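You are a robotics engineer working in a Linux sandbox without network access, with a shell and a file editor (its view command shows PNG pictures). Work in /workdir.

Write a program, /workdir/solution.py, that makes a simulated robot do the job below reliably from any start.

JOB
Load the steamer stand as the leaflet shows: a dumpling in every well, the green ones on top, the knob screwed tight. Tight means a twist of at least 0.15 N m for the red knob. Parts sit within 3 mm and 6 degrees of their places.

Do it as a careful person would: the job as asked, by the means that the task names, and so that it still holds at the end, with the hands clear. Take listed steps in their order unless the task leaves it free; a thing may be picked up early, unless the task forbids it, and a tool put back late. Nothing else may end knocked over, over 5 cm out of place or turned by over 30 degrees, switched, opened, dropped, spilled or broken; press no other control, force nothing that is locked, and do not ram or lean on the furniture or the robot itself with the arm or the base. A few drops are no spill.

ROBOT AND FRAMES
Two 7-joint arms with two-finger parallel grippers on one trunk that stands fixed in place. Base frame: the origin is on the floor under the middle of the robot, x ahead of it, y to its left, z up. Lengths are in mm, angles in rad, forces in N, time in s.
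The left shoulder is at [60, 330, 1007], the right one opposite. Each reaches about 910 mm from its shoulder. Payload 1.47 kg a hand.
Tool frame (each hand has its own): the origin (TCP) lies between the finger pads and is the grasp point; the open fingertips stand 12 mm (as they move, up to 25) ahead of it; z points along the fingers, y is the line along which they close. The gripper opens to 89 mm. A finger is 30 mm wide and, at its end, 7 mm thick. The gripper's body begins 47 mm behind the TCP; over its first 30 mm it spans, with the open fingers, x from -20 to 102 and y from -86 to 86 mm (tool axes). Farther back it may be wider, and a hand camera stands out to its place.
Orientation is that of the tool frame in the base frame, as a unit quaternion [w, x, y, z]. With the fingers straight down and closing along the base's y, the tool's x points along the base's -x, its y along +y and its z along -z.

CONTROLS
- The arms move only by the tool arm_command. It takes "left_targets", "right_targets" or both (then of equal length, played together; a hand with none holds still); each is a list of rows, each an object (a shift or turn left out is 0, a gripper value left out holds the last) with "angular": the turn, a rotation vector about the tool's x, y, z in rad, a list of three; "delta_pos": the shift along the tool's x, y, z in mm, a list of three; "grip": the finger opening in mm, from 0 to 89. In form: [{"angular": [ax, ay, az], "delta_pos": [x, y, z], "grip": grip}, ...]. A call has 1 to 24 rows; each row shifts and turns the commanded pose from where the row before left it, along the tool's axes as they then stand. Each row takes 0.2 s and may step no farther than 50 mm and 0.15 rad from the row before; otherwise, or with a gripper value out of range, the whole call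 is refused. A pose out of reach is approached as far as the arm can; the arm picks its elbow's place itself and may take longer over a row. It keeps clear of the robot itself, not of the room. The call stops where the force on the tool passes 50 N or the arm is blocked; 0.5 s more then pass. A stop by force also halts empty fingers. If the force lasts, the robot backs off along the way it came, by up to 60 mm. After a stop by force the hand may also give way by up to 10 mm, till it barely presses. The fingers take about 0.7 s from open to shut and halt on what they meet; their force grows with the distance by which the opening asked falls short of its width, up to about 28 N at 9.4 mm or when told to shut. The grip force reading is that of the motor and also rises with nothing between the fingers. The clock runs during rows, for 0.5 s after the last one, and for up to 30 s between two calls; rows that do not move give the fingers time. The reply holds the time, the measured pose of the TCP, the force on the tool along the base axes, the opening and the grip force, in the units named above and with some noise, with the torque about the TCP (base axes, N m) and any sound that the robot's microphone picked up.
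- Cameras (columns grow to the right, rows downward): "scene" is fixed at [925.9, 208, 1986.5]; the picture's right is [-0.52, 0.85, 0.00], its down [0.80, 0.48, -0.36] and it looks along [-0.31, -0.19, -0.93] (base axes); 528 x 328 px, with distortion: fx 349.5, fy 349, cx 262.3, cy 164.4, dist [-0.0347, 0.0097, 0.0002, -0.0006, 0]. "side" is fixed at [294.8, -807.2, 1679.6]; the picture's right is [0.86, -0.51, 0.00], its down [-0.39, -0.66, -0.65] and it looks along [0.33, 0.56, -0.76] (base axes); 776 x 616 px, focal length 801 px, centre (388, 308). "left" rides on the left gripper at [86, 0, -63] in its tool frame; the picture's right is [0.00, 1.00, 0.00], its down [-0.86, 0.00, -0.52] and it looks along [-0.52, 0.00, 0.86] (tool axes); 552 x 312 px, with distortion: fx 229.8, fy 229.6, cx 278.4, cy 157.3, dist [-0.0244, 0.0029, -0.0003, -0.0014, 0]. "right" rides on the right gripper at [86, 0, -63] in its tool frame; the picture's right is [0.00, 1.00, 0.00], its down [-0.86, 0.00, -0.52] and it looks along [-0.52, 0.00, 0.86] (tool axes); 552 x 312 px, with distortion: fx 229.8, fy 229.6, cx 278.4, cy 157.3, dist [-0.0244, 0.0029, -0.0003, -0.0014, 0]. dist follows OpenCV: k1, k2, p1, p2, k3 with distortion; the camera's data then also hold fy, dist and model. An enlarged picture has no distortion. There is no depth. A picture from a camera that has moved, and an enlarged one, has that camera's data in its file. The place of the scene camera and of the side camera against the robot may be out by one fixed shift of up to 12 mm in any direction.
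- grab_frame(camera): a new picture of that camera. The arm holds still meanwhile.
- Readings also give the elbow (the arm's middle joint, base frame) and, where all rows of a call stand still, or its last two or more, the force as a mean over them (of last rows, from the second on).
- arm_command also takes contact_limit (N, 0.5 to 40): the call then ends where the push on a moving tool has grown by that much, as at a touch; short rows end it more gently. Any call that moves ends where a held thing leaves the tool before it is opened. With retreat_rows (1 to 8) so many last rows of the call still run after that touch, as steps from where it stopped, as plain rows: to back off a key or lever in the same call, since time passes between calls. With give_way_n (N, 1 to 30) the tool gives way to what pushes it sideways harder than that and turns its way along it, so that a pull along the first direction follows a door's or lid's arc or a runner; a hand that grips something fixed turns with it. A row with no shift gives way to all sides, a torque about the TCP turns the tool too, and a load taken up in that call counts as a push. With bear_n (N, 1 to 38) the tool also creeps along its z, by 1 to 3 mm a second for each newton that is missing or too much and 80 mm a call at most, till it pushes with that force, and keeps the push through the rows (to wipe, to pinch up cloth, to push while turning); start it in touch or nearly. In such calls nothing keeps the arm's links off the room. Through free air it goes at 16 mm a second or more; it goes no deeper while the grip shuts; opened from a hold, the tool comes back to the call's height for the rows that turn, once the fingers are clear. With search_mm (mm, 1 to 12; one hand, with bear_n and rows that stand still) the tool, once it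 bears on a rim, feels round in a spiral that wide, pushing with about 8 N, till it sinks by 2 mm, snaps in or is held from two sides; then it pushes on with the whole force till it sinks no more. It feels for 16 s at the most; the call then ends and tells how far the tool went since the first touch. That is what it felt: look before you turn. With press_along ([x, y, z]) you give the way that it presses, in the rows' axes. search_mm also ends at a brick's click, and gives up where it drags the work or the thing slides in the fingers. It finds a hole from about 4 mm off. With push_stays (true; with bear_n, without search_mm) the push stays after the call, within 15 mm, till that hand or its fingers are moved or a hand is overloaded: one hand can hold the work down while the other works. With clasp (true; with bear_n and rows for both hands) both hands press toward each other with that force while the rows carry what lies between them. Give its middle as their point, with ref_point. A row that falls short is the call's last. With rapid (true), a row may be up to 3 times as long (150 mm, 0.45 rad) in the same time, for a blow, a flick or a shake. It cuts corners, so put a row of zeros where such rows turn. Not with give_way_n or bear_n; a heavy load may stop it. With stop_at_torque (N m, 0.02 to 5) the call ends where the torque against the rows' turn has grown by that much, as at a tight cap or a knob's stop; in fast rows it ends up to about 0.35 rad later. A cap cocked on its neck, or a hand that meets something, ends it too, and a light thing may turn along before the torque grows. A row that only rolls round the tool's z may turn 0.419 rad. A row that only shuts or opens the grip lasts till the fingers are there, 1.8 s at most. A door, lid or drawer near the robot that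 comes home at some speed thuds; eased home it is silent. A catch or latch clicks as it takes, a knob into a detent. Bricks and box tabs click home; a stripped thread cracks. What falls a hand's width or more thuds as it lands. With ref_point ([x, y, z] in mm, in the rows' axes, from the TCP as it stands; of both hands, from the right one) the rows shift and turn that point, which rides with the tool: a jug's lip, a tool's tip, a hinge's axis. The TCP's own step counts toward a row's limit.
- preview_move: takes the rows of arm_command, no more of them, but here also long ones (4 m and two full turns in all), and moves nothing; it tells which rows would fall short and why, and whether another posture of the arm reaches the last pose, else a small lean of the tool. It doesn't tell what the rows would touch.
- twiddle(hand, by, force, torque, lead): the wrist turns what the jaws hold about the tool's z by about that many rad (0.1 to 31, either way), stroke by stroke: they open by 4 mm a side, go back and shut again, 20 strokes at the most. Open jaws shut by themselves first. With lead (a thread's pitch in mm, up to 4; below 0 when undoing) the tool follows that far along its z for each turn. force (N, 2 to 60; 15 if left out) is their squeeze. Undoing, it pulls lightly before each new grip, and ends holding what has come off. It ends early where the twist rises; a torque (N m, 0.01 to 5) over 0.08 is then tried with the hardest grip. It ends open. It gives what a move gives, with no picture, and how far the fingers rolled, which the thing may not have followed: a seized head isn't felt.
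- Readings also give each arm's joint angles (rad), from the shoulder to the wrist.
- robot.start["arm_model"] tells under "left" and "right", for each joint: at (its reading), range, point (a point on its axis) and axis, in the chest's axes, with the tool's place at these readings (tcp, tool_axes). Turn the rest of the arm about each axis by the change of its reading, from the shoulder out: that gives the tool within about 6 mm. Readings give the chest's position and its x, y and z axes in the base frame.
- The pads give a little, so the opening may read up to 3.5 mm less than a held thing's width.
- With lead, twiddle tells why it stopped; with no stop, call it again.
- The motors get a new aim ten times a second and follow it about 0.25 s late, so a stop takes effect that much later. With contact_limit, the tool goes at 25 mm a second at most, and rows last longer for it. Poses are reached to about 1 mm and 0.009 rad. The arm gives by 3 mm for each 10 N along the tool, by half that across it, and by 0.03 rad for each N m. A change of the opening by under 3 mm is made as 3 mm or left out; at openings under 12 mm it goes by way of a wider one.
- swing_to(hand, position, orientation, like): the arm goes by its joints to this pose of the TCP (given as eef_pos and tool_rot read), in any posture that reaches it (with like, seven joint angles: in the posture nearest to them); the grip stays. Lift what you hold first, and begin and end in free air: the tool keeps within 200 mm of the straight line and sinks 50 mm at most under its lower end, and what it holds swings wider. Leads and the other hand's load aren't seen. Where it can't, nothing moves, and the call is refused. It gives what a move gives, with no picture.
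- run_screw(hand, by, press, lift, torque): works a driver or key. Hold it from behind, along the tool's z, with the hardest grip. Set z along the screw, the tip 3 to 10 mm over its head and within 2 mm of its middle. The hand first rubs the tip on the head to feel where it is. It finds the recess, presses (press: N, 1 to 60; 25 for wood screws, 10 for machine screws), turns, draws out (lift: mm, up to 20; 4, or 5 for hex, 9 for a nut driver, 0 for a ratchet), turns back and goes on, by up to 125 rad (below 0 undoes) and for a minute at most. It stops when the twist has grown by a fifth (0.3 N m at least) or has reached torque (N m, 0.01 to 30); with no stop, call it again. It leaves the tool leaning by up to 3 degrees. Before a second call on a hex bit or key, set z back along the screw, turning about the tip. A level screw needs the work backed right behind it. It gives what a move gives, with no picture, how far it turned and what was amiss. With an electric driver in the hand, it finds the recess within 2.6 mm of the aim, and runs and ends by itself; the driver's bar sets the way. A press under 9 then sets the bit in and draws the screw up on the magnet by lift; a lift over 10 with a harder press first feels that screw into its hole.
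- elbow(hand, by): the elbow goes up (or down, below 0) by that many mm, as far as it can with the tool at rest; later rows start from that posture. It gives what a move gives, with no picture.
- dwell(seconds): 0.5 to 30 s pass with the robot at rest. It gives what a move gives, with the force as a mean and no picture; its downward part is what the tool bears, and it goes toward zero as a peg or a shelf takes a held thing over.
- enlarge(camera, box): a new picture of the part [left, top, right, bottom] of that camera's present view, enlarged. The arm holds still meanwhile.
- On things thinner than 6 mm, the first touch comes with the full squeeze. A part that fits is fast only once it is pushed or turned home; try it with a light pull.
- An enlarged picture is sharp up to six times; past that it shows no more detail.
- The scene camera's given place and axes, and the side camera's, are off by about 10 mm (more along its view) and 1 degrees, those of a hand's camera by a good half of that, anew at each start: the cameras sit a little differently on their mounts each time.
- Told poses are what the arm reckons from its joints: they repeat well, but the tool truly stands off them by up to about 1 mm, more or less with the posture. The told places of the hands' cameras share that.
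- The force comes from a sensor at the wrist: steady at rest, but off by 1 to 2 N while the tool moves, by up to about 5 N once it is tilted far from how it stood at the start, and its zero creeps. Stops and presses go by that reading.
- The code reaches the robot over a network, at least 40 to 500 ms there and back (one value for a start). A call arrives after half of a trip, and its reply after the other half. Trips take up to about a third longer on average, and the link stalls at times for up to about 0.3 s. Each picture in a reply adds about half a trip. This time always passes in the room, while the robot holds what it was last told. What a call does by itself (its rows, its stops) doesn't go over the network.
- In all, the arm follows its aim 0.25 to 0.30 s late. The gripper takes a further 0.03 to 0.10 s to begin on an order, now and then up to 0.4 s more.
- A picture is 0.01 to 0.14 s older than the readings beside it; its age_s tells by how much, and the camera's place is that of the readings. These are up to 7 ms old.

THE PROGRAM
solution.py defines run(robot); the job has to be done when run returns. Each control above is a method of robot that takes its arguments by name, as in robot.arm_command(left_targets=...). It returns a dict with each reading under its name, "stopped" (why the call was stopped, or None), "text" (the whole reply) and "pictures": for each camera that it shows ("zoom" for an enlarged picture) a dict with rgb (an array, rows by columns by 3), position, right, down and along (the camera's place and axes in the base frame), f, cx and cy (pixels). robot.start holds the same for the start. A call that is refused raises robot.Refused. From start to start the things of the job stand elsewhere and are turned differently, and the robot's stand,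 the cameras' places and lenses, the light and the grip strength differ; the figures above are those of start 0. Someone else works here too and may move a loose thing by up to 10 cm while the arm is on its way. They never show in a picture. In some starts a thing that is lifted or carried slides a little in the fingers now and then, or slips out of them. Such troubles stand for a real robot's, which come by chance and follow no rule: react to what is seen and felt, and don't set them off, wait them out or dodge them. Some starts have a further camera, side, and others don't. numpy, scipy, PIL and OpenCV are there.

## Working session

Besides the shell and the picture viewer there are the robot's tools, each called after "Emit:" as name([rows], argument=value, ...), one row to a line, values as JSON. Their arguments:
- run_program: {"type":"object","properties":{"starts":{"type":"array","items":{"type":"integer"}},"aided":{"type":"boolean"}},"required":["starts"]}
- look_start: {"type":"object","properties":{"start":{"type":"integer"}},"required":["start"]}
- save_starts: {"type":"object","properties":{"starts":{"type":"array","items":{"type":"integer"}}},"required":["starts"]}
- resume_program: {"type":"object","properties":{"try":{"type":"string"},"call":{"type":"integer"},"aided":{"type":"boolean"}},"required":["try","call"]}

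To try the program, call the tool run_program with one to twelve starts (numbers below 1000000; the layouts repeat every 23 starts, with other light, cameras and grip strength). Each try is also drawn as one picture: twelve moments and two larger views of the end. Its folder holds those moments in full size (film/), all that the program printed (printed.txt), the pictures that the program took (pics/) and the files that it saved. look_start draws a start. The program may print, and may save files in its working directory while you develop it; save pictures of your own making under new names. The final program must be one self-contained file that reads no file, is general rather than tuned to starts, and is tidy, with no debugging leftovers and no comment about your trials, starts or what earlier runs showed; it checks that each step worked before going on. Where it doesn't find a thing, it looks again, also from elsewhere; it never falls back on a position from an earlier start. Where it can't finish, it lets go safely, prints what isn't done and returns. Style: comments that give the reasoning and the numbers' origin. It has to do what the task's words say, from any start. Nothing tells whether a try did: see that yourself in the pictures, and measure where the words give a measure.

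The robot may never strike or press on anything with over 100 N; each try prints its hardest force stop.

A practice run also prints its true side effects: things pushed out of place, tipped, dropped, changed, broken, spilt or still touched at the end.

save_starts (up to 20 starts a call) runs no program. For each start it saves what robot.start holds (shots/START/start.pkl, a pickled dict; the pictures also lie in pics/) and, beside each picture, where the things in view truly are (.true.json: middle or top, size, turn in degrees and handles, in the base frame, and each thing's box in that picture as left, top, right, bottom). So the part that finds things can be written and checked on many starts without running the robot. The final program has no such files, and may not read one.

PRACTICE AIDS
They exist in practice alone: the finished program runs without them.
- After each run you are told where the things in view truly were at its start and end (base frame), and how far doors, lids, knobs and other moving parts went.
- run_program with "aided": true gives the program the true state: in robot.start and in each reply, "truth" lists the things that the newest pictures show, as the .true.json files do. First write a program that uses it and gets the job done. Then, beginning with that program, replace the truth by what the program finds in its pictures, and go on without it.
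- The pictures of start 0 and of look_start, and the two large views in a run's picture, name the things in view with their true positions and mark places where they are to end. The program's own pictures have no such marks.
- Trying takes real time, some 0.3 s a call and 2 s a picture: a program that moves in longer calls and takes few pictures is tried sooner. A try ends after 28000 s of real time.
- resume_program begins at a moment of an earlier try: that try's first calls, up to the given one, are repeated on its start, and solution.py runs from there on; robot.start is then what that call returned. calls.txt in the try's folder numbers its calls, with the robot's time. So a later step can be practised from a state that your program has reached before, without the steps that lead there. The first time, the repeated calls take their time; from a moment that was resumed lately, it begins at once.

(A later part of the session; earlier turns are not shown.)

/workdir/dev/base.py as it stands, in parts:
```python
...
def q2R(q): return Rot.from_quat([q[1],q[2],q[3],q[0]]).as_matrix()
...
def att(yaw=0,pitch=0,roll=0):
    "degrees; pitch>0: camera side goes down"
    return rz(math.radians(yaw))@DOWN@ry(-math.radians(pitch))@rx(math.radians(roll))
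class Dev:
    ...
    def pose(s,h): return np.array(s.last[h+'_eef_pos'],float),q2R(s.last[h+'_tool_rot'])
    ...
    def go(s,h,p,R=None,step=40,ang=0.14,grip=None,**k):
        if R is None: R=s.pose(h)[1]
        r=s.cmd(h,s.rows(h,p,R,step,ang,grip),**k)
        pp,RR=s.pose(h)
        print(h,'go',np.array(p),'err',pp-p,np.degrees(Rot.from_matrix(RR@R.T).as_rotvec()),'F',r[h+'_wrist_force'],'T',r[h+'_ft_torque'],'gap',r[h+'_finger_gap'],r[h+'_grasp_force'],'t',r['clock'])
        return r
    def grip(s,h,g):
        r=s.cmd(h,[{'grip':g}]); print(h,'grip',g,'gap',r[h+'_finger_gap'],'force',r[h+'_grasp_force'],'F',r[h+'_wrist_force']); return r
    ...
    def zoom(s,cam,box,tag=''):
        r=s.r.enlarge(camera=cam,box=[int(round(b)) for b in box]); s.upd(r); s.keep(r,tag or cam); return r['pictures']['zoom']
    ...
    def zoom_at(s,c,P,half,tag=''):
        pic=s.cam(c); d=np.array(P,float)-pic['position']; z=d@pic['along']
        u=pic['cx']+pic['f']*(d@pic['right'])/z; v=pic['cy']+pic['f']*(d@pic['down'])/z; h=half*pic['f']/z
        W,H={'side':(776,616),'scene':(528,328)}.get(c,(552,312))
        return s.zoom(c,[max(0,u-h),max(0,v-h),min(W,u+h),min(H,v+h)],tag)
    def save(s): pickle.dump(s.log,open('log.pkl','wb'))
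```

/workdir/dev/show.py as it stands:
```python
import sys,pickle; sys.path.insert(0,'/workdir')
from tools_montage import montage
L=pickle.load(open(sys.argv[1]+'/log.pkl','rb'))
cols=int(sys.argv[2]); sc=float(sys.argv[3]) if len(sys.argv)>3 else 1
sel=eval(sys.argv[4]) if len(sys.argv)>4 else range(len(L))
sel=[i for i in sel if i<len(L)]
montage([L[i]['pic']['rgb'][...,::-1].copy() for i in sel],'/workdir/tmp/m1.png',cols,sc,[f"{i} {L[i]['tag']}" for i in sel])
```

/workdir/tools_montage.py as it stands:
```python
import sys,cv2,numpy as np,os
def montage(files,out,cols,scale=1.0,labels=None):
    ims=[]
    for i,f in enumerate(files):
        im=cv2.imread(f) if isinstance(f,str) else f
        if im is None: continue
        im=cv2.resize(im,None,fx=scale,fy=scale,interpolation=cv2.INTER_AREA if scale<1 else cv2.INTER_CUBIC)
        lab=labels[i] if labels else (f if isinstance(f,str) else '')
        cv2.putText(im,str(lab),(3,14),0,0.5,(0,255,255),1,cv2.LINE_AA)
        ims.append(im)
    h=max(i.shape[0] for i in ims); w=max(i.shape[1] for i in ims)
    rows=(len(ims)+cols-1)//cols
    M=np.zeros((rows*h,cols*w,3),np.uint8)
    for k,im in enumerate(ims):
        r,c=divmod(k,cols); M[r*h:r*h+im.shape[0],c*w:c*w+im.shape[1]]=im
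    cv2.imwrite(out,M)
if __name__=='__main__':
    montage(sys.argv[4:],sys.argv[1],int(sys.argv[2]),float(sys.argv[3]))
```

View /workdir/tmp/m1.png

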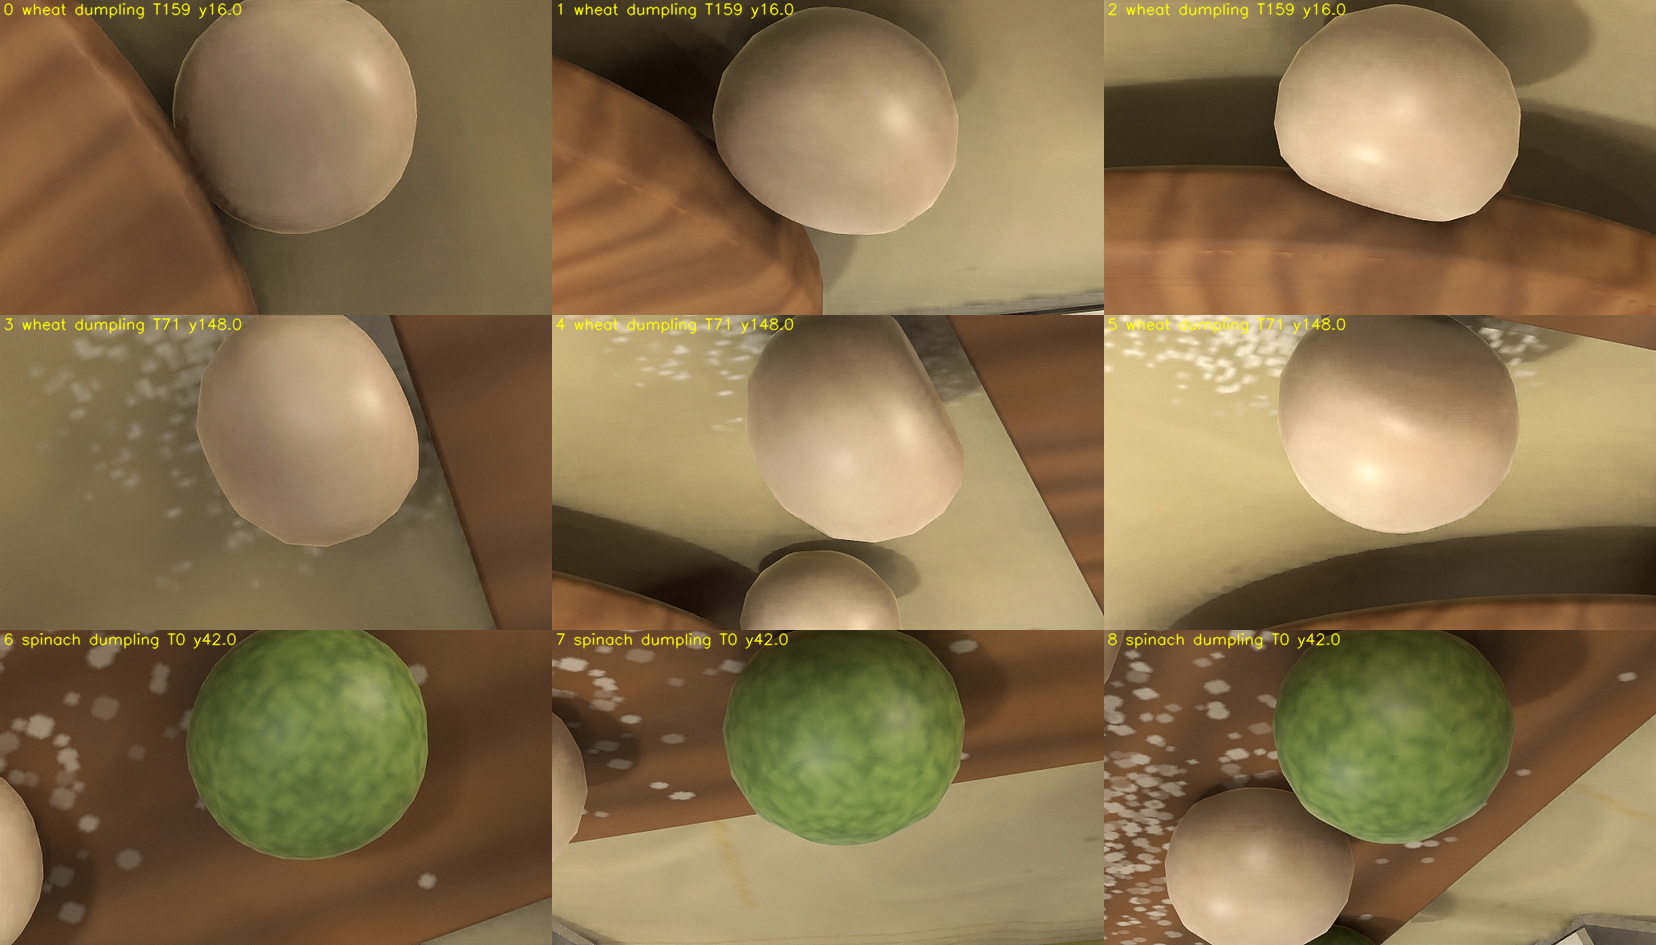

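```bash
cd /workdir; cat > dev/e3.py <<'E'
def look(d,h,P,dist,yaw=0,tilt=0):
    "camera looks at P from dist, tilt degrees off the vertical"
    R=att(yaw,tilt-31.1); a=R@[-.517,0,.856]
    d.go(h,np.array(P)-dist*a-R@[86,0,-63],R)
def run(robot):
    d=Dev(robot)
    T=robot.start['truth']
    S=np.array(T[0]['centre']); 
    F=np.array([S[0]-20,S[1]-300,769])
    d.go('left',[400,400,1050])
    d.go('right',[F[0],F[1],1000])
    for g in (89,60,30,0):
        d.grip('right',g); d.zoom('right',[100,120,452,312],f'fing{g}')
    d.zoom('right',[220,170,336,236],'fing0z')
    d.grip('right',89)
    d.zoom('right',[120,170,220,230],'fing89l'); d.zoom('right',[336,170,436,230],'fing89r')
    for yaw,tilt,dist in ((0,31,260),(0,31,190),(0,0,230),(0,55,230),(-60,31,230),(-120,31,230),(-180,31,230),(-180,5,230),(-240,31,230),(-120,55,230),(-60,5,230),(0,31,260)):
        look(d,'right',F,dist,yaw,tilt)
        d.zoom('right',[178,100,378,214],'cal')
    d.go('right',[400,-300,1000],att(0))
    P=np.array([t['centre'] for t in T if t['name']=='steamer plate'][1])
    for yaw,tilt,dist in ((0,0,250),(0,31,230),(0,55,230),(60,31,230),(120,31,230),(90,60,230),(90,0,230)):
        look(d,'left',P,dist,yaw,tilt)
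        d.zoom_at('left',P,80,'plate')
        if tilt!=31: d.zoom_at('left',P,32,'hub')
    d.go('left',d.pose('left')[0]*[1,1,0]+[0,0,1030])
    top=S+[0,0,80]
    for yaw,tilt,dist in ((90,31,170),(30,31,170),(0,62,150),(60,62,150)):
        d.go('left',d.pose('left')[0]*[1,1,0]+[0,0,1000])
        look(d,'left',top,dist,yaw,tilt)
        d.zoom_at('left',top,20,'rod')
        if tilt==31: d.zoom_at('left',S-[0,0,80],70,'foot')
    d.save()
E
cat dev/base.py dev/e3.py > solution.py
```

```text
(no output)
```

Emit:
run_program(starts=[0], aided=true)

```text
start 0: the program ran to its end; ended at 67 s after 72 calls; force stops 0; side effects: none; picture: runs/009_start0/film.png
truly, at the start (base frame, mm): steamer stand middle [578.0, 40.0, 853.0], turned -90.0 degrees; short spacer middle [521.0, -64.0, 780.0], turned 129.0 degrees; steamer plate middle [631.0, 582.0, 777.0], turned -67.0 degrees; wheat dumpling middle [630.0, -151.0, 783.0], turned 73.0 degrees; wheat dumpling middle [559.0, -291.0, 783.0], turned 71.0 degrees; wheat dumpling middle [487.0, -151.0, 783.0], turned 104.0 degrees; wheat dumpling middle [655.0, -218.0, 783.0], turned 77.0 degrees; long spacer middle [444.0, -7.0, 788.0], turned 24.0 degrees; steamer plate middle [516.0, 352.0, 777.0], turned -70.0 degrees; wheat dumpling middle [557.0, -358.0, 783.0], turned 71.0 degrees; wheat dumpling middle [622.0, -377.0, 783.0], turned 96.0 degrees; wheat dumpling middle [663.0, -315.0, 783.0], turned -125.0 degrees; wheat dumpling middle [559.0, -146.0, 783.0], turned -101.0 degrees; long spacer middle [603.0, -70.0, 788.0], turned -90.0 degrees; steamer plate middle [600.0, 204.0, 777.0], turned -50.0 degrees; spinach dumpling middle [693.0, -405.0, 779.0], turned 142.0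 degrees
truly, at the end (base frame, mm): steamer stand middle [578.0, 40.0, 853.0], turned -90.0 degrees; short spacer middle [521.0, -64.0, 780.0], turned 129.0 degrees; steamer plate middle [631.0, 582.0, 777.0], turned -67.0 degrees; wheat dumpling middle [630.0, -151.0, 783.0], turned 73.0 degrees; wheat dumpling middle [559.0, -291.0, 783.0], turned 71.0 degrees; wheat dumpling middle [487.0, -151.0, 783.0], turned 104.0 degrees; wheat dumpling middle [655.0, -218.0, 783.0], turned 77.0 degrees; long spacer middle [444.0, -7.0, 788.0], turned 24.0 degrees; steamer plate middle [516.0, 352.0, 777.0], turned -70.0 degrees; wheat dumpling middle [557.0, -358.0, 783.0], turned 71.0 degrees; wheat dumpling middle [622.0, -377.0, 783.0], turned 96.0 degrees; wheat dumpling middle [663.0, -315.0, 783.0], turned -125.0 degrees; wheat dumpling middle [559.0, -146.0, 783.0], turned -101.0 degrees; long spacer middle [603.0, -70.0, 788.0], turned -90.0 degrees; steamer plate middle [600.0, 204.0, 777.0], turned -50.0 degrees; spinach dumpling middle [693.0, -405.0, 779.0], turned 142.0 degrees
.43 -0.46 -0.01] F [0.7, 0.9, -0.9] T [-0.08, 0.14, 0.06] gap 88.8 0.1 t 34.1
right go [ 509.86 -260.    928.64] err [-0.06  0.3  -0.34] [-0.11  0.36  0.11] F [0.0, -0.1, 0.0] T [0.02, 0.02, 0.0] gap 88.8 0.1 t 36.6
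right go [ 400 -300 1000] err [ 0.  -0.2 -0.1] [ 0.23 -0.23  0.11] F [0.2, -0.3, -0.5] T [0.04, 0.03, -0.01] gap 88.8 0.0 t 38.1
left go [556.96 352.   928.64] err [0.94 0.1  0.96] [ 0.11 -0.14 -0.03] F [0.4, 0.3, 0.1] T [-0.03, 0.04, 0.02] gap 88.8 0.0 t 39.9
left go [483.32 352.   910.94] err [-0.62 -1.   -0.74] [-0.11 -0.1  -0.34] F [-0.1, -0.5, 0.2] T [0.09, -0.01, 0.0] gap 88.8 0.0 t 41.5
left go [431.67 352.   886.07] err [-0.67 -0.2   0.73] [ 0.29 -0.    0.3 ] F [-0.9, -1.4, -0.5] T [0.19, -0.13, 0.09] gap 88.8 0.1 t 42.7
left go [499.66 323.7  910.94] err [ 1.04  1.5  -0.04] [-0.13  0.09  0.  ] F [-0.1, 0.4, -0.1] T [-0.03, -0.02, 0.0] gap 88.8 0.0 t 45.0
left go [532.34 323.7  910.94] err [ 0.06 -0.2   0.26] [-0.17  0.07  0.1 ] F [0.0, -0.1, 0.0] T [0.02, 0.0, 0.01] gap 88.8 0.1 t 47.3
left go [516.   258.49 878.3 ] err [-0.9  -0.29 -0.4 ] [ 0.41 -0.29 -0.16] F [-0.1, -1.5, 0.0] T [0.19, -0.01, -0.01] gap 88.8 0.1 t 49.3
left go [516.   392.97 908.64] err [ 0.2  -0.07 -0.44] [-0.16  0.08 -0.02] F [0.1, 0.5, 0.2] T [-0.03, 0.02, 0.0] gap 88.8 0.0 t 51.8
left go [ 516.2  392.9 1030. ] err [ 0.3  0.6 -0.4] [0.16 0.04 0.16] F [0.0, 0.6, 0.4] T [-0.06, 0.0, 0.0] gap 88.8 0.0 t 53.3
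left go [ 516.5  393.5 1000. ] err [0.1 0.2 0. ] [-0.08  0.08 -0.02] F [0.6, 0.9, 0.2] T [-0.08, 0.08, -0.03] gap 88.8 0.0 t 54.1
left go [ 578.     38.25 1015.52] err [0.   0.05 1.28] [-0.22  0.    0.08] F [-0.1, -0.1, -0.2] T [0.02, -0.01, 0.0] gap 88.8 0.0 t 57.5
left go [ 578.    38.3 1000. ] err [ 0.3 -0.2 -0.5] [-0.    0.    0.08] F [0.5, 0.3, 0.1] T [-0.01, 0.06, 0.01] gap 88.8 0.0 t 59.1
left go [ 576.49   39.13 1015.52] err [ 0.11 -0.13  1.08] [-0.09 -0.01 -0.34] F [-0.3, -0.1, 0.4] T [0.01, -0.06, 0.0] gap 88.8 0.1 t 61.3
left go [ 576.6   39.  1000. ] err [-0.2 -0.3 -0.7] [-0.03  0.11  0.25] F [-0.2, 0.2, 0.3] T [-0.03, -0.02, 0.01] gap 88.8 0.1 t 62.2
left go [551.67  40.   993.46] err [-0.37  0.1   0.34] [ 0.09 -0.31 -0.33] F [-0.5, -1.3, -0.3] T [0.16, -0.09, 0.11] gap 88.8 0.1 t 64.0
left go [ 551.3   40.1 1000. ] err [-0.2  0.4  0. ] [-0.14  0.11  0.08] F [-0.5, -1.4, -0.4] T [0.18, -0.1, 0.12] gap 88.8 0.0 t 64.9
left go [564.83  17.19 993.46] err [ 0.47  0.41 -0.46] [0.32 0.22 0.31] F [-0.5, -1.8, -0.7] T [0.26, -0.08, 0.05] gap 88.8 0.0 t 67.2
```

```bash
cd /workdir; python3 dev/show.py runs/009_start0 3 1 "list(range(0,12))"; mv tmp/m1.png tmp/m2.png; python3 dev/show.py runs/009_start0 4 1 "range(19,40)"
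```

```text
(no output)
```

View /workdir/tmp/m2.png

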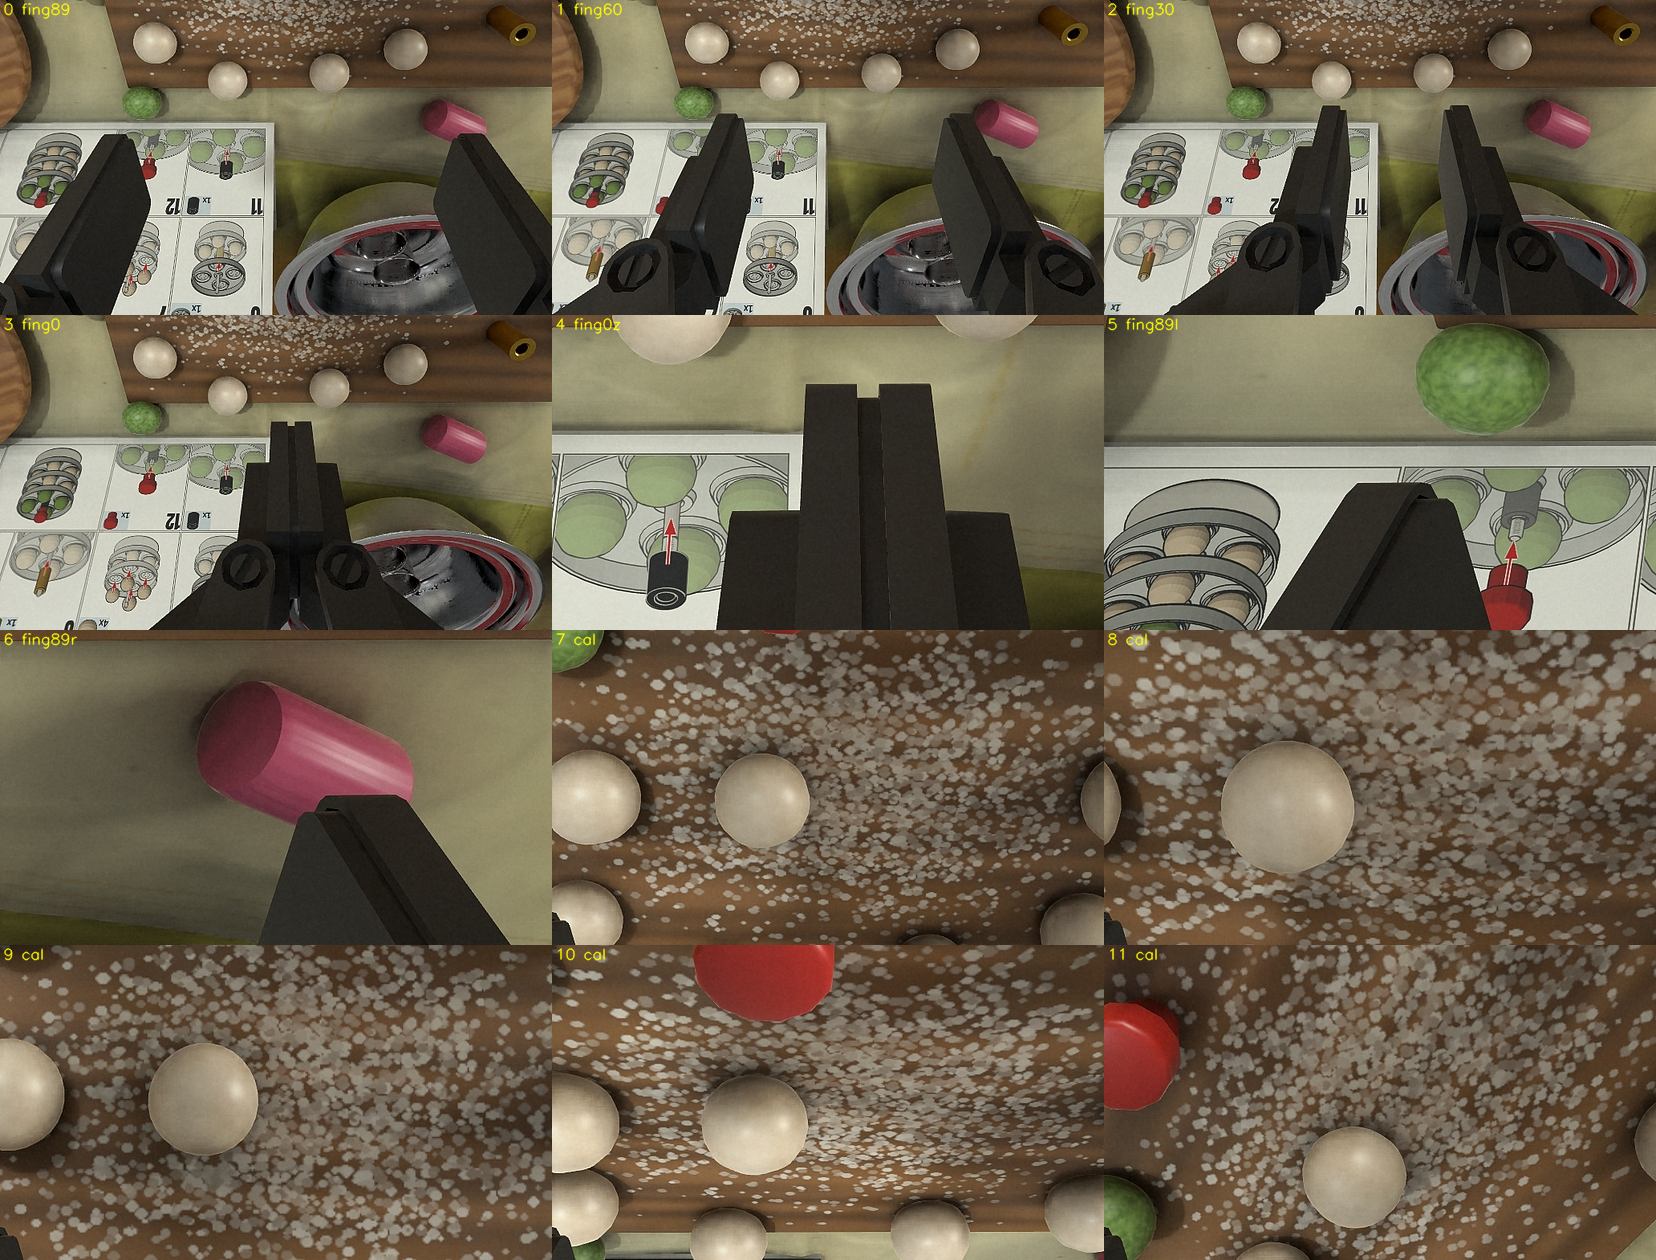

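View /workdir/tmp/m1.png

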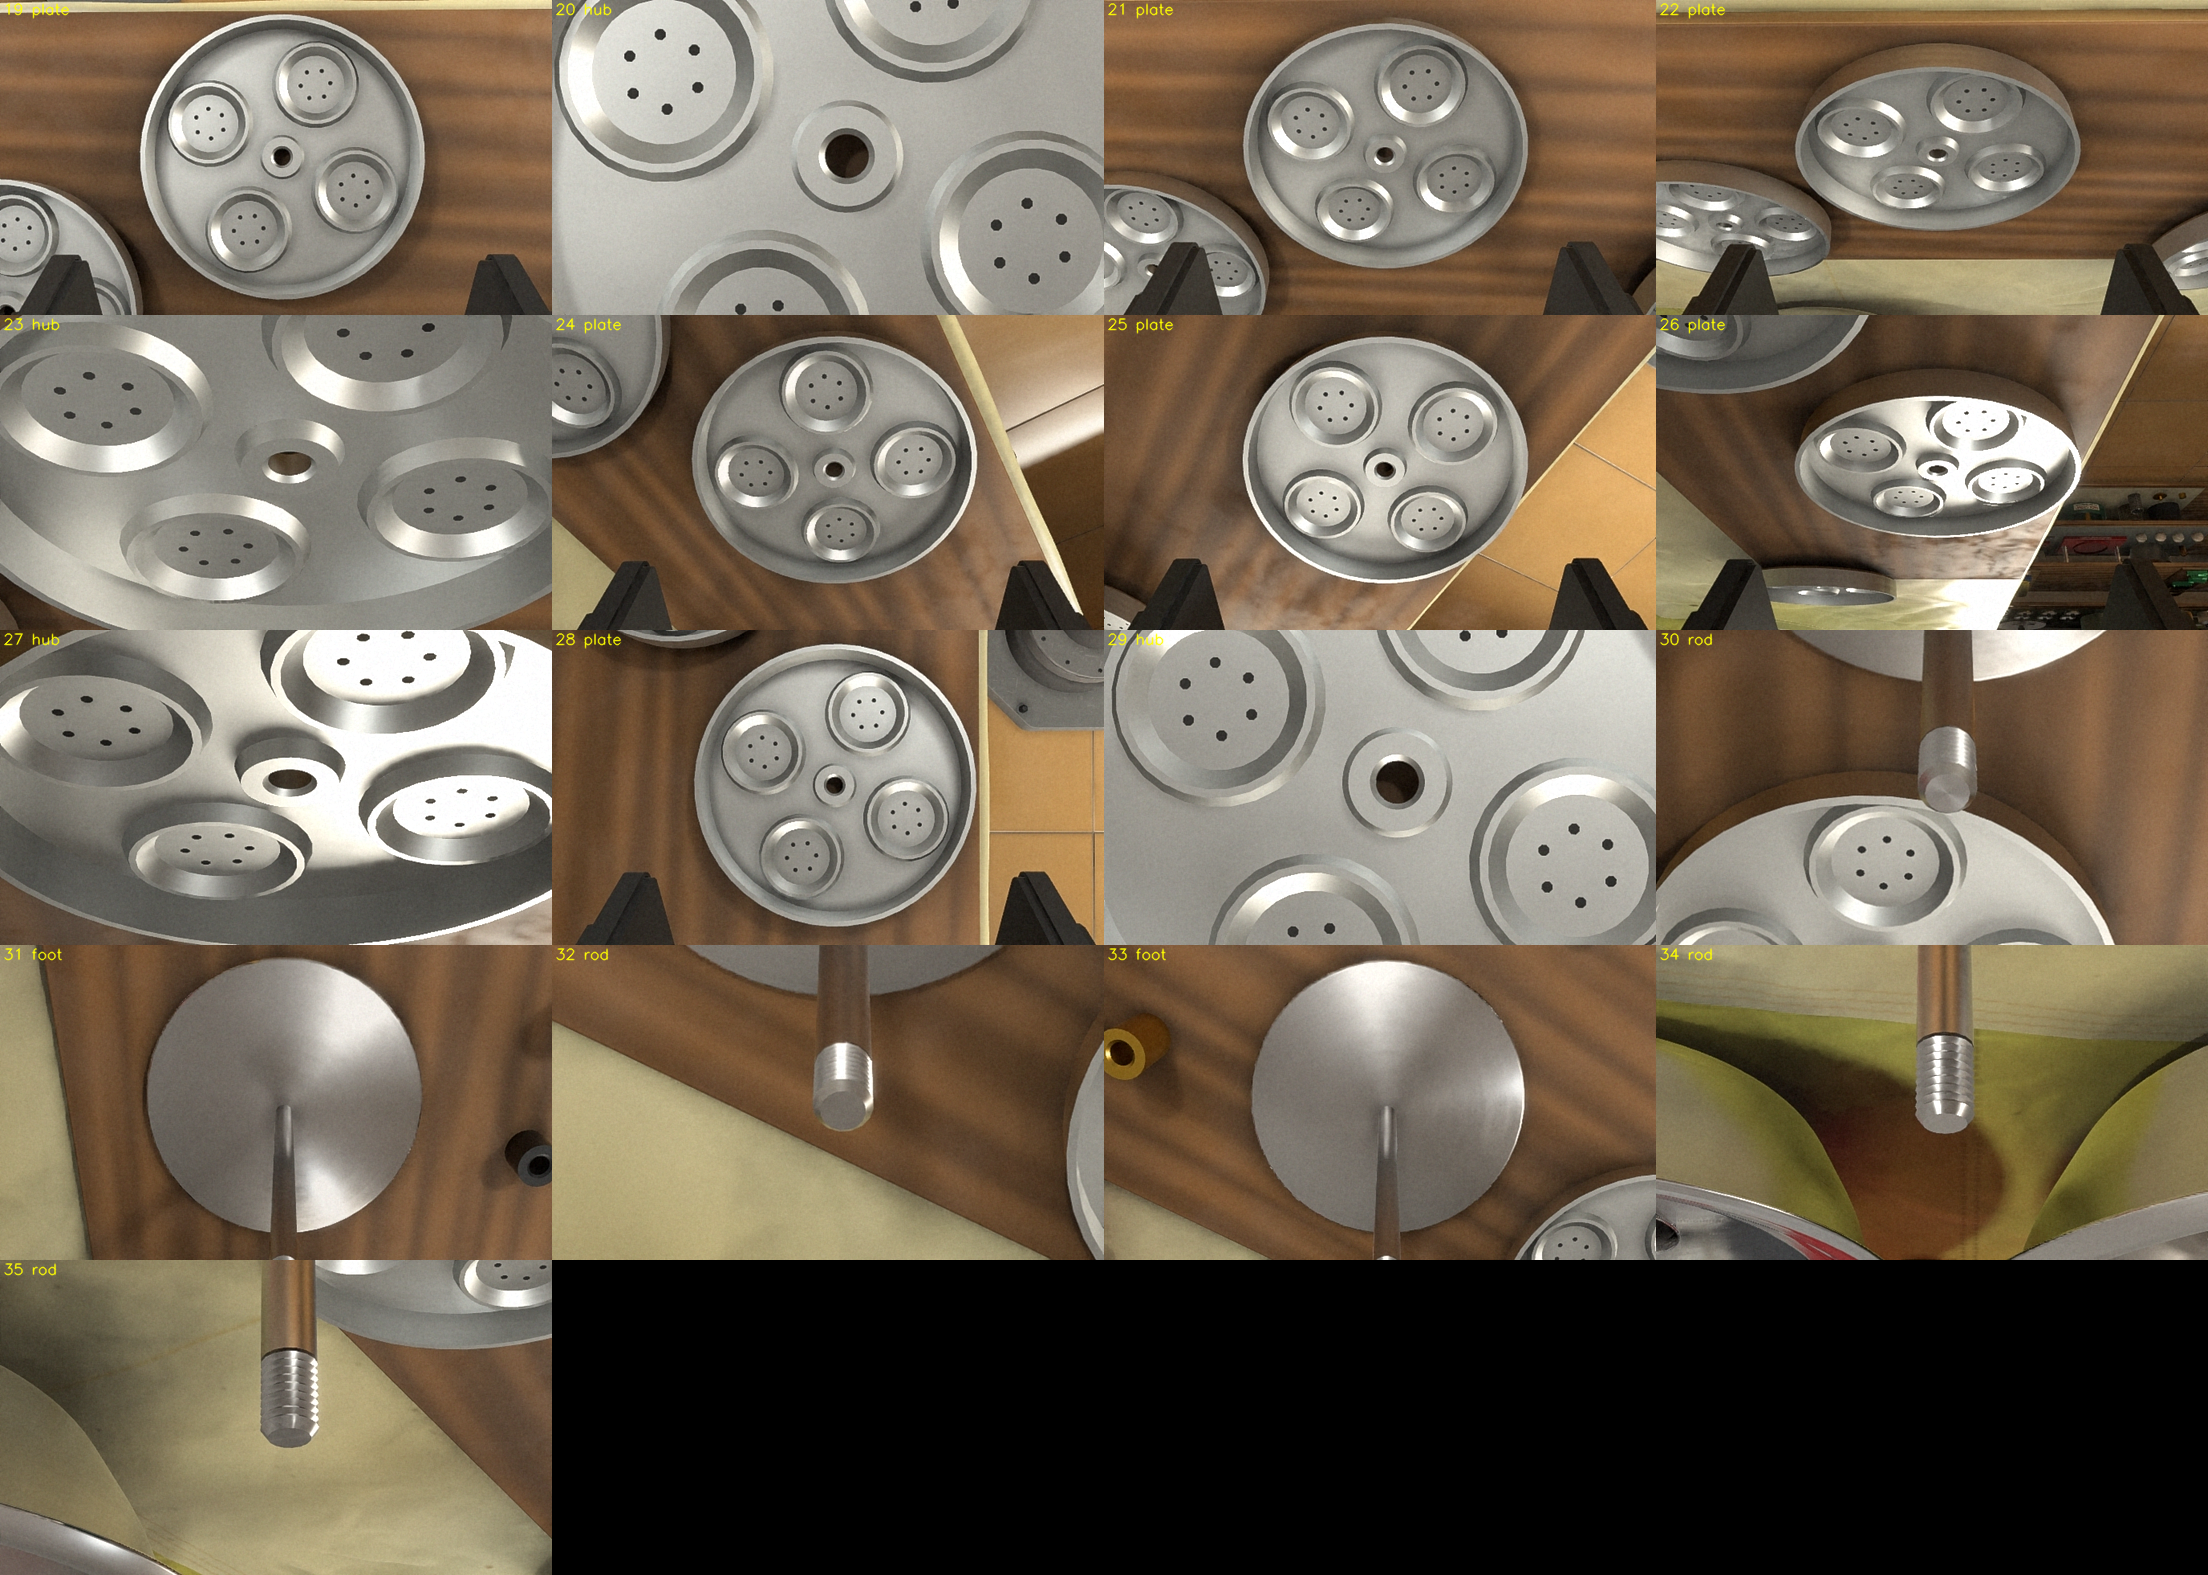

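```bash
cd /workdir; cat > dev/ba.py <<'E'
import sys,pickle; sys.path.insert(0,'/workdir'); sys.path.insert(0,'/workdir/dev')
from base import *
from scipy.optimize import least_squares
from tools_montage import montage
def campose(e,x,h):
    "x: 3 shift (tool axes) + 3 rotvec (tool axes, deg) -> camera centre, axes (columns right, down, along)"
    R=q2R(e['state'][h+'_tool_rot']); pic=e['pic']
    A=np.column_stack([pic['right'],pic['down'],pic['along']])
    U,_,Vt=np.linalg.svd(A); A=U@Vt
    Rt=A@NOM.T
    return pic['position']+Rt@x[:3], Rt@Rot.from_rotvec(np.radians(x[3:6])).as_matrix()@NOM
a=math.atan2(.5171,.8559)
NOM=np.column_stack([[0,1,0],[-math.cos(a),0,-math.sin(a)],[-math.sin(a),0,math.cos(a)]])
def proj(pic,C,A,P):
    d=(P-C)@A; return np.stack([pic['cx']+pic['f']*d[...,0]/d[...,2],pic['cy']+pic['f']*d[...,1]/d[...,2]],-1)
def toplane(pic,C,A,uv,z):
    d=np.c_[(uv[:,0]-pic['cx'])/pic['f'],(uv[:,1]-pic['cy'])/pic['f'],np.ones(len(uv))]@A.T
    return C+d*((z-C[2])/d[:,2])[:,None]
def flour(V,h,verbose=True):
    x=np.zeros(6); sift=cv2.SIFT_create(1500); F=[]
    for e in V:
        C,A=campose(e,x,h); c=toplane(e['pic'],C,A,np.array([[276,157.]]),769)[0]
        gx,gy=np.meshgrid(np.arange(-90,90,.33),np.arange(-90,90,.33)); P=c+np.stack([gx,gy,0*gx],-1)
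        uv=proj(e['pic'],C,A,P).astype(np.float32)
        im=cv2.remap(cv2.cvtColor(e['pic']['rgb'],cv2.COLOR_RGB2GRAY),uv[...,0],uv[...,1],cv2.INTER_CUBIC)
        k,ds=sift.detectAndCompute(im,None); p=np.array([q.pt for q in k])-.25
        P=c+np.c_[p*.33-90,0*p[:,0]]
        F.append((proj(e['pic'],C,A,P),ds,P))
    M=[]
    for i in range(len(V)):
        for j in range(i):
            m=[a for a,b in cv2.BFMatcher().knnMatch(F[i][1],F[j][1],k=2) if a.distance<.7*b.distance]
            if len(m)<15: continue
            ii=np.array([a.queryIdx for a in m]); jj=np.array([a.trainIdx for a in m])
            H,ok=cv2.findHomography(F[i][2][ii,:2],F[j][2][jj,:2],cv2.RANSAC,.25); ok=ok.ravel()>0
            if ok.sum()>15: M.append((i,j,F[i][0][ii[ok]][:60],F[j][0][jj[ok]][:60]))
    def res(p,per=False):
        cams=[campose(e,p,h) for e in V]
        r=[(toplane(V[i]['pic'],*cams[i],a,p[6])-toplane(V[j]['pic'],*cams[j],b,p[6]))[:,:2] for i,j,a,b in M]
        return r if per else np.concatenate(r).ravel()
    s=least_squares(res,np.r_[x,769])
    if verbose:
        print(len(M),'pairs',s.x,'rms',np.sqrt(np.mean(s.fun**2)))
        for (i,j,a,b),r in zip(M,res(s.x,True)):
            if j==0: print(i,j,len(a),r.mean(0),r.std(0))
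    return s.x
if __name__=='__main__':
    L=pickle.load(open(sys.argv[1]+'/log.pkl','rb'))
    V=[e for e in L if e['tag']=='cal']
    for e in V[:3]:
        R=q2R(e['state']['right_tool_rot']); pic=e['pic']
        print(R.T@(pic['position']-e['state']['right_eef_pos']),R.T@pic['along']*1000,R.T@pic['right']*1000,pic['f'],pic['cx'],pic['cy'])
    flour(V,'right')
    for e in V: e['pic']['cx']-=.5; e['pic']['cy']-=.5
    flour(V,'right')
E
python3 dev/ba.py runs/009_start0
```

```text
[ 85.87  -0.27 -63.27] [-516.69    0.04  856.14] [   0.8 1000.     0.5] 629.1 276.5 157.9
[ 86.57  -0.3  -63.17] [-518.89   -1.44  854.83] [  -1.4 1000.     0.9] 629.1 276.5 157.9
[ 86.16   0.1  -63.64] [-517.36    0.37  855.77] [   1.46 1000.      0.46] 629.1 276.5 157.9
66 pairs [ -6.79  -2.61   3.56   0.58   0.28   0.28 769.77] rms 0.2771125996783023
1 0 60 [0.46 0.08] [0.07 0.12]
2 0 60 [0.35 0.15] [0.07 0.05]
3 0 60 [0.27 0.51] [0.24 0.09]
4 0 60 [ 0.24 -0.02] [0.11 0.08]
5 0 60 [0.46 0.38] [0.12 0.08]
6 0 60 [0.19 0.01] [0.05 0.07]
7 0 60 [0.18 0.35] [0.11 0.07]
8 0 60 [ 0.48 -0.01] [0.12 0.05]
9 0 60 [ 0.15 -0.06] [0.11 0.06]
10 0 60 [ 0.01 -0.02] [0.16 0.07]
11 0 60 [0.24 0.21] [0.1  0.07]
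66 pairs [ -6.9   -2.67   3.58   0.61   0.35   0.29 769.8 ] rms 0.2782641441836001
1 0 60 [0.49 0.05] [0.07 0.13]
2 0 60 [0.38 0.15] [0.06 0.06]
3 0 60 [0.35 0.5 ] [0.19 0.09]
4 0 60 [ 0.25 -0.04] [0.09 0.08]
5 0 60 [0.32 0.42] [0.07 0.07]
6 0 60 [ 0.29 -0.04] [0.08 0.05]
7 0 60 [0.19 0.31] [0.1  0.07]
8 0 60 [ 0.51 -0.04] [0.08 0.05]
9 0 60 [ 0.2  -0.08] [0.12 0.07]
10 0 60 [ 0.04 -0.04] [0.19 0.1 ]
11 0 60 [0.3  0.22] [0.09 0.07]
```

```bash
cd /workdir; cat > dev/pl.py <<'E'
from ba import *
L=pickle.load(open('runs/009_start0/log.pkl','rb'))
V=[e for e in L if e['tag'] in('plate','hub')]
def dots(pic,ppm):
    g=cv2.cvtColor(pic['rgb'],cv2.COLOR_RGB2GRAY).astype(np.float32); g=cv2.GaussianBlur(g,(0,0),.6)
    k=int(ppm*4)|1; bg=cv2.morphologyEx(g,cv2.MORPH_CLOSE,cv2.getStructuringElement(cv2.MORPH_ELLIPSE,(k,k)))
    dk=1-g/(bg+1); n,lab,st,cen=cv2.connectedComponentsWithStats((dk>.3).astype(np.uint8)); out=[]
    for i in range(1,n):
        if 1*ppm**2<st[i,4]<8*ppm**2 and max(st[i,2:4])<4*ppm:
            ys,xs=np.nonzero(lab==i); w=dk[ys,xs]-.25; out.append([xs@w/w.sum(),ys@w/w.sum()])
    return np.array(out)
def model(p):
    cx,cy,z,yaw,Rw,rd=p; a=np.radians(yaw+90*np.arange(4))[:,None]; b=a+np.radians(60*np.arange(6))
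    return np.stack([cx+Rw*np.cos(a)+rd*np.cos(b),cy+Rw*np.sin(a)+rd*np.sin(b),z+0*b],-1).reshape(-1,3)
D=[dots(e['pic'],e['pic']['f']/235) for e in V]
p=np.r_[np.zeros(6),516,352,772,-70,43,8]
from scipy.spatial import cKDTree
pairs=[]
for e,d in zip(V,D):
    C,A=campose(e,p,'left'); W=toplane(e['pic'],C,A,d,772); best=None
    for yaw in (-70,-25):
      M=model([516,352,772,yaw,43,8]); 
      for dx in np.arange(-12,12,1.):
        for dy in np.arange(-12,12,1.):
            ds,ix=cKDTree(M+[dx,dy,0]).query(W); sc=np.maximum(0,3-ds).sum()
            if best is None or sc>best[0]: best=(sc,dx,dy,yaw,ds,ix)
    ok=best[4]<3; print(best[:4],ok.sum(),len(d)); pairs.append((d[ok],best[5][ok])); p[9]=best[3]
for off in (0,.5,-.5):
    def res(p):
        return np.concatenate([(proj(e['pic'],*campose(e,p,'left'),model(p[6:])[ix])-d-off).ravel()*235/e['pic']['f'] for e,(d,ix) in zip(V,pairs)])
    s=least_squares(res,p,loss='soft_l1',f_scale=.3); print(off,s.x,np.sqrt(np.mean(s.fun**2)))
    if off==0: best=s.x
pickle.dump(best,open('tmp/left0.pkl','wb'))
# vertical sections: rectify on the vertical plane through the plate's centre is impossible; overlay candidate circles instead
c=best[6:8]; ims=[]
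for i in (1,4,8,3):
    e=V[i]; d,ix=pairs[i]
    s=least_squares(lambda q:(proj(e['pic'],*campose(e,best,'left'),model(np.r_[q,best[10:]])[ix])-d).ravel(),best[6:10]); q=s.x; print(q)
    im=cv2.resize(e['pic']['rgb'][...,::-1],None,fx=2,fy=2,interpolation=cv2.INTER_CUBIC); C,A=campose(e,best,'left')
    t=np.linspace(0,6.283,60)
    def circ(c,r,z,col):
        for u,v in proj(e['pic'],C,A,np.c_[c[0]+r*np.cos(t),c[1]+r*np.sin(t),q[2]+z+0*t]): cv2.circle(im,(int(u*2+1),int(v*2+1)),1,col,-1)
    G=eval(sys.argv[1])
    for r,z in G[0]: circ(q,r,z,(0,0,255))
    for k in range(4):
        a=math.radians(q[3]+90*k)
        for r,z in G[1]: circ(q[:2]+best[10]*np.array([math.cos(a),math.sin(a)]),r,z,(255,0,0))
    ims.append(im)
montage(ims,'tmp/m1.png',2)
E
cd /workdir; PYTHONPATH=dev python3 dev/pl.py "[[(73,14),(71,14),(71,0),(73,-3),(10,6),(6,6),(4.7,4.7),(12,0)],[(15,0),(19.5,5),(21,5),(23,0)]]"
```

```text
Traceback (most recent call last):
  File "/workdir/dev/pl.py", line 1, in <module>
    from ba import *
  File "/workdir/dev/ba.py", line 2, in <module>
    from base import *
  File "/workdir/dev/base.py", line 2, in <module>
    import numpy as np, cv2
ModuleNotFoundError: No module named 'cv2'
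```

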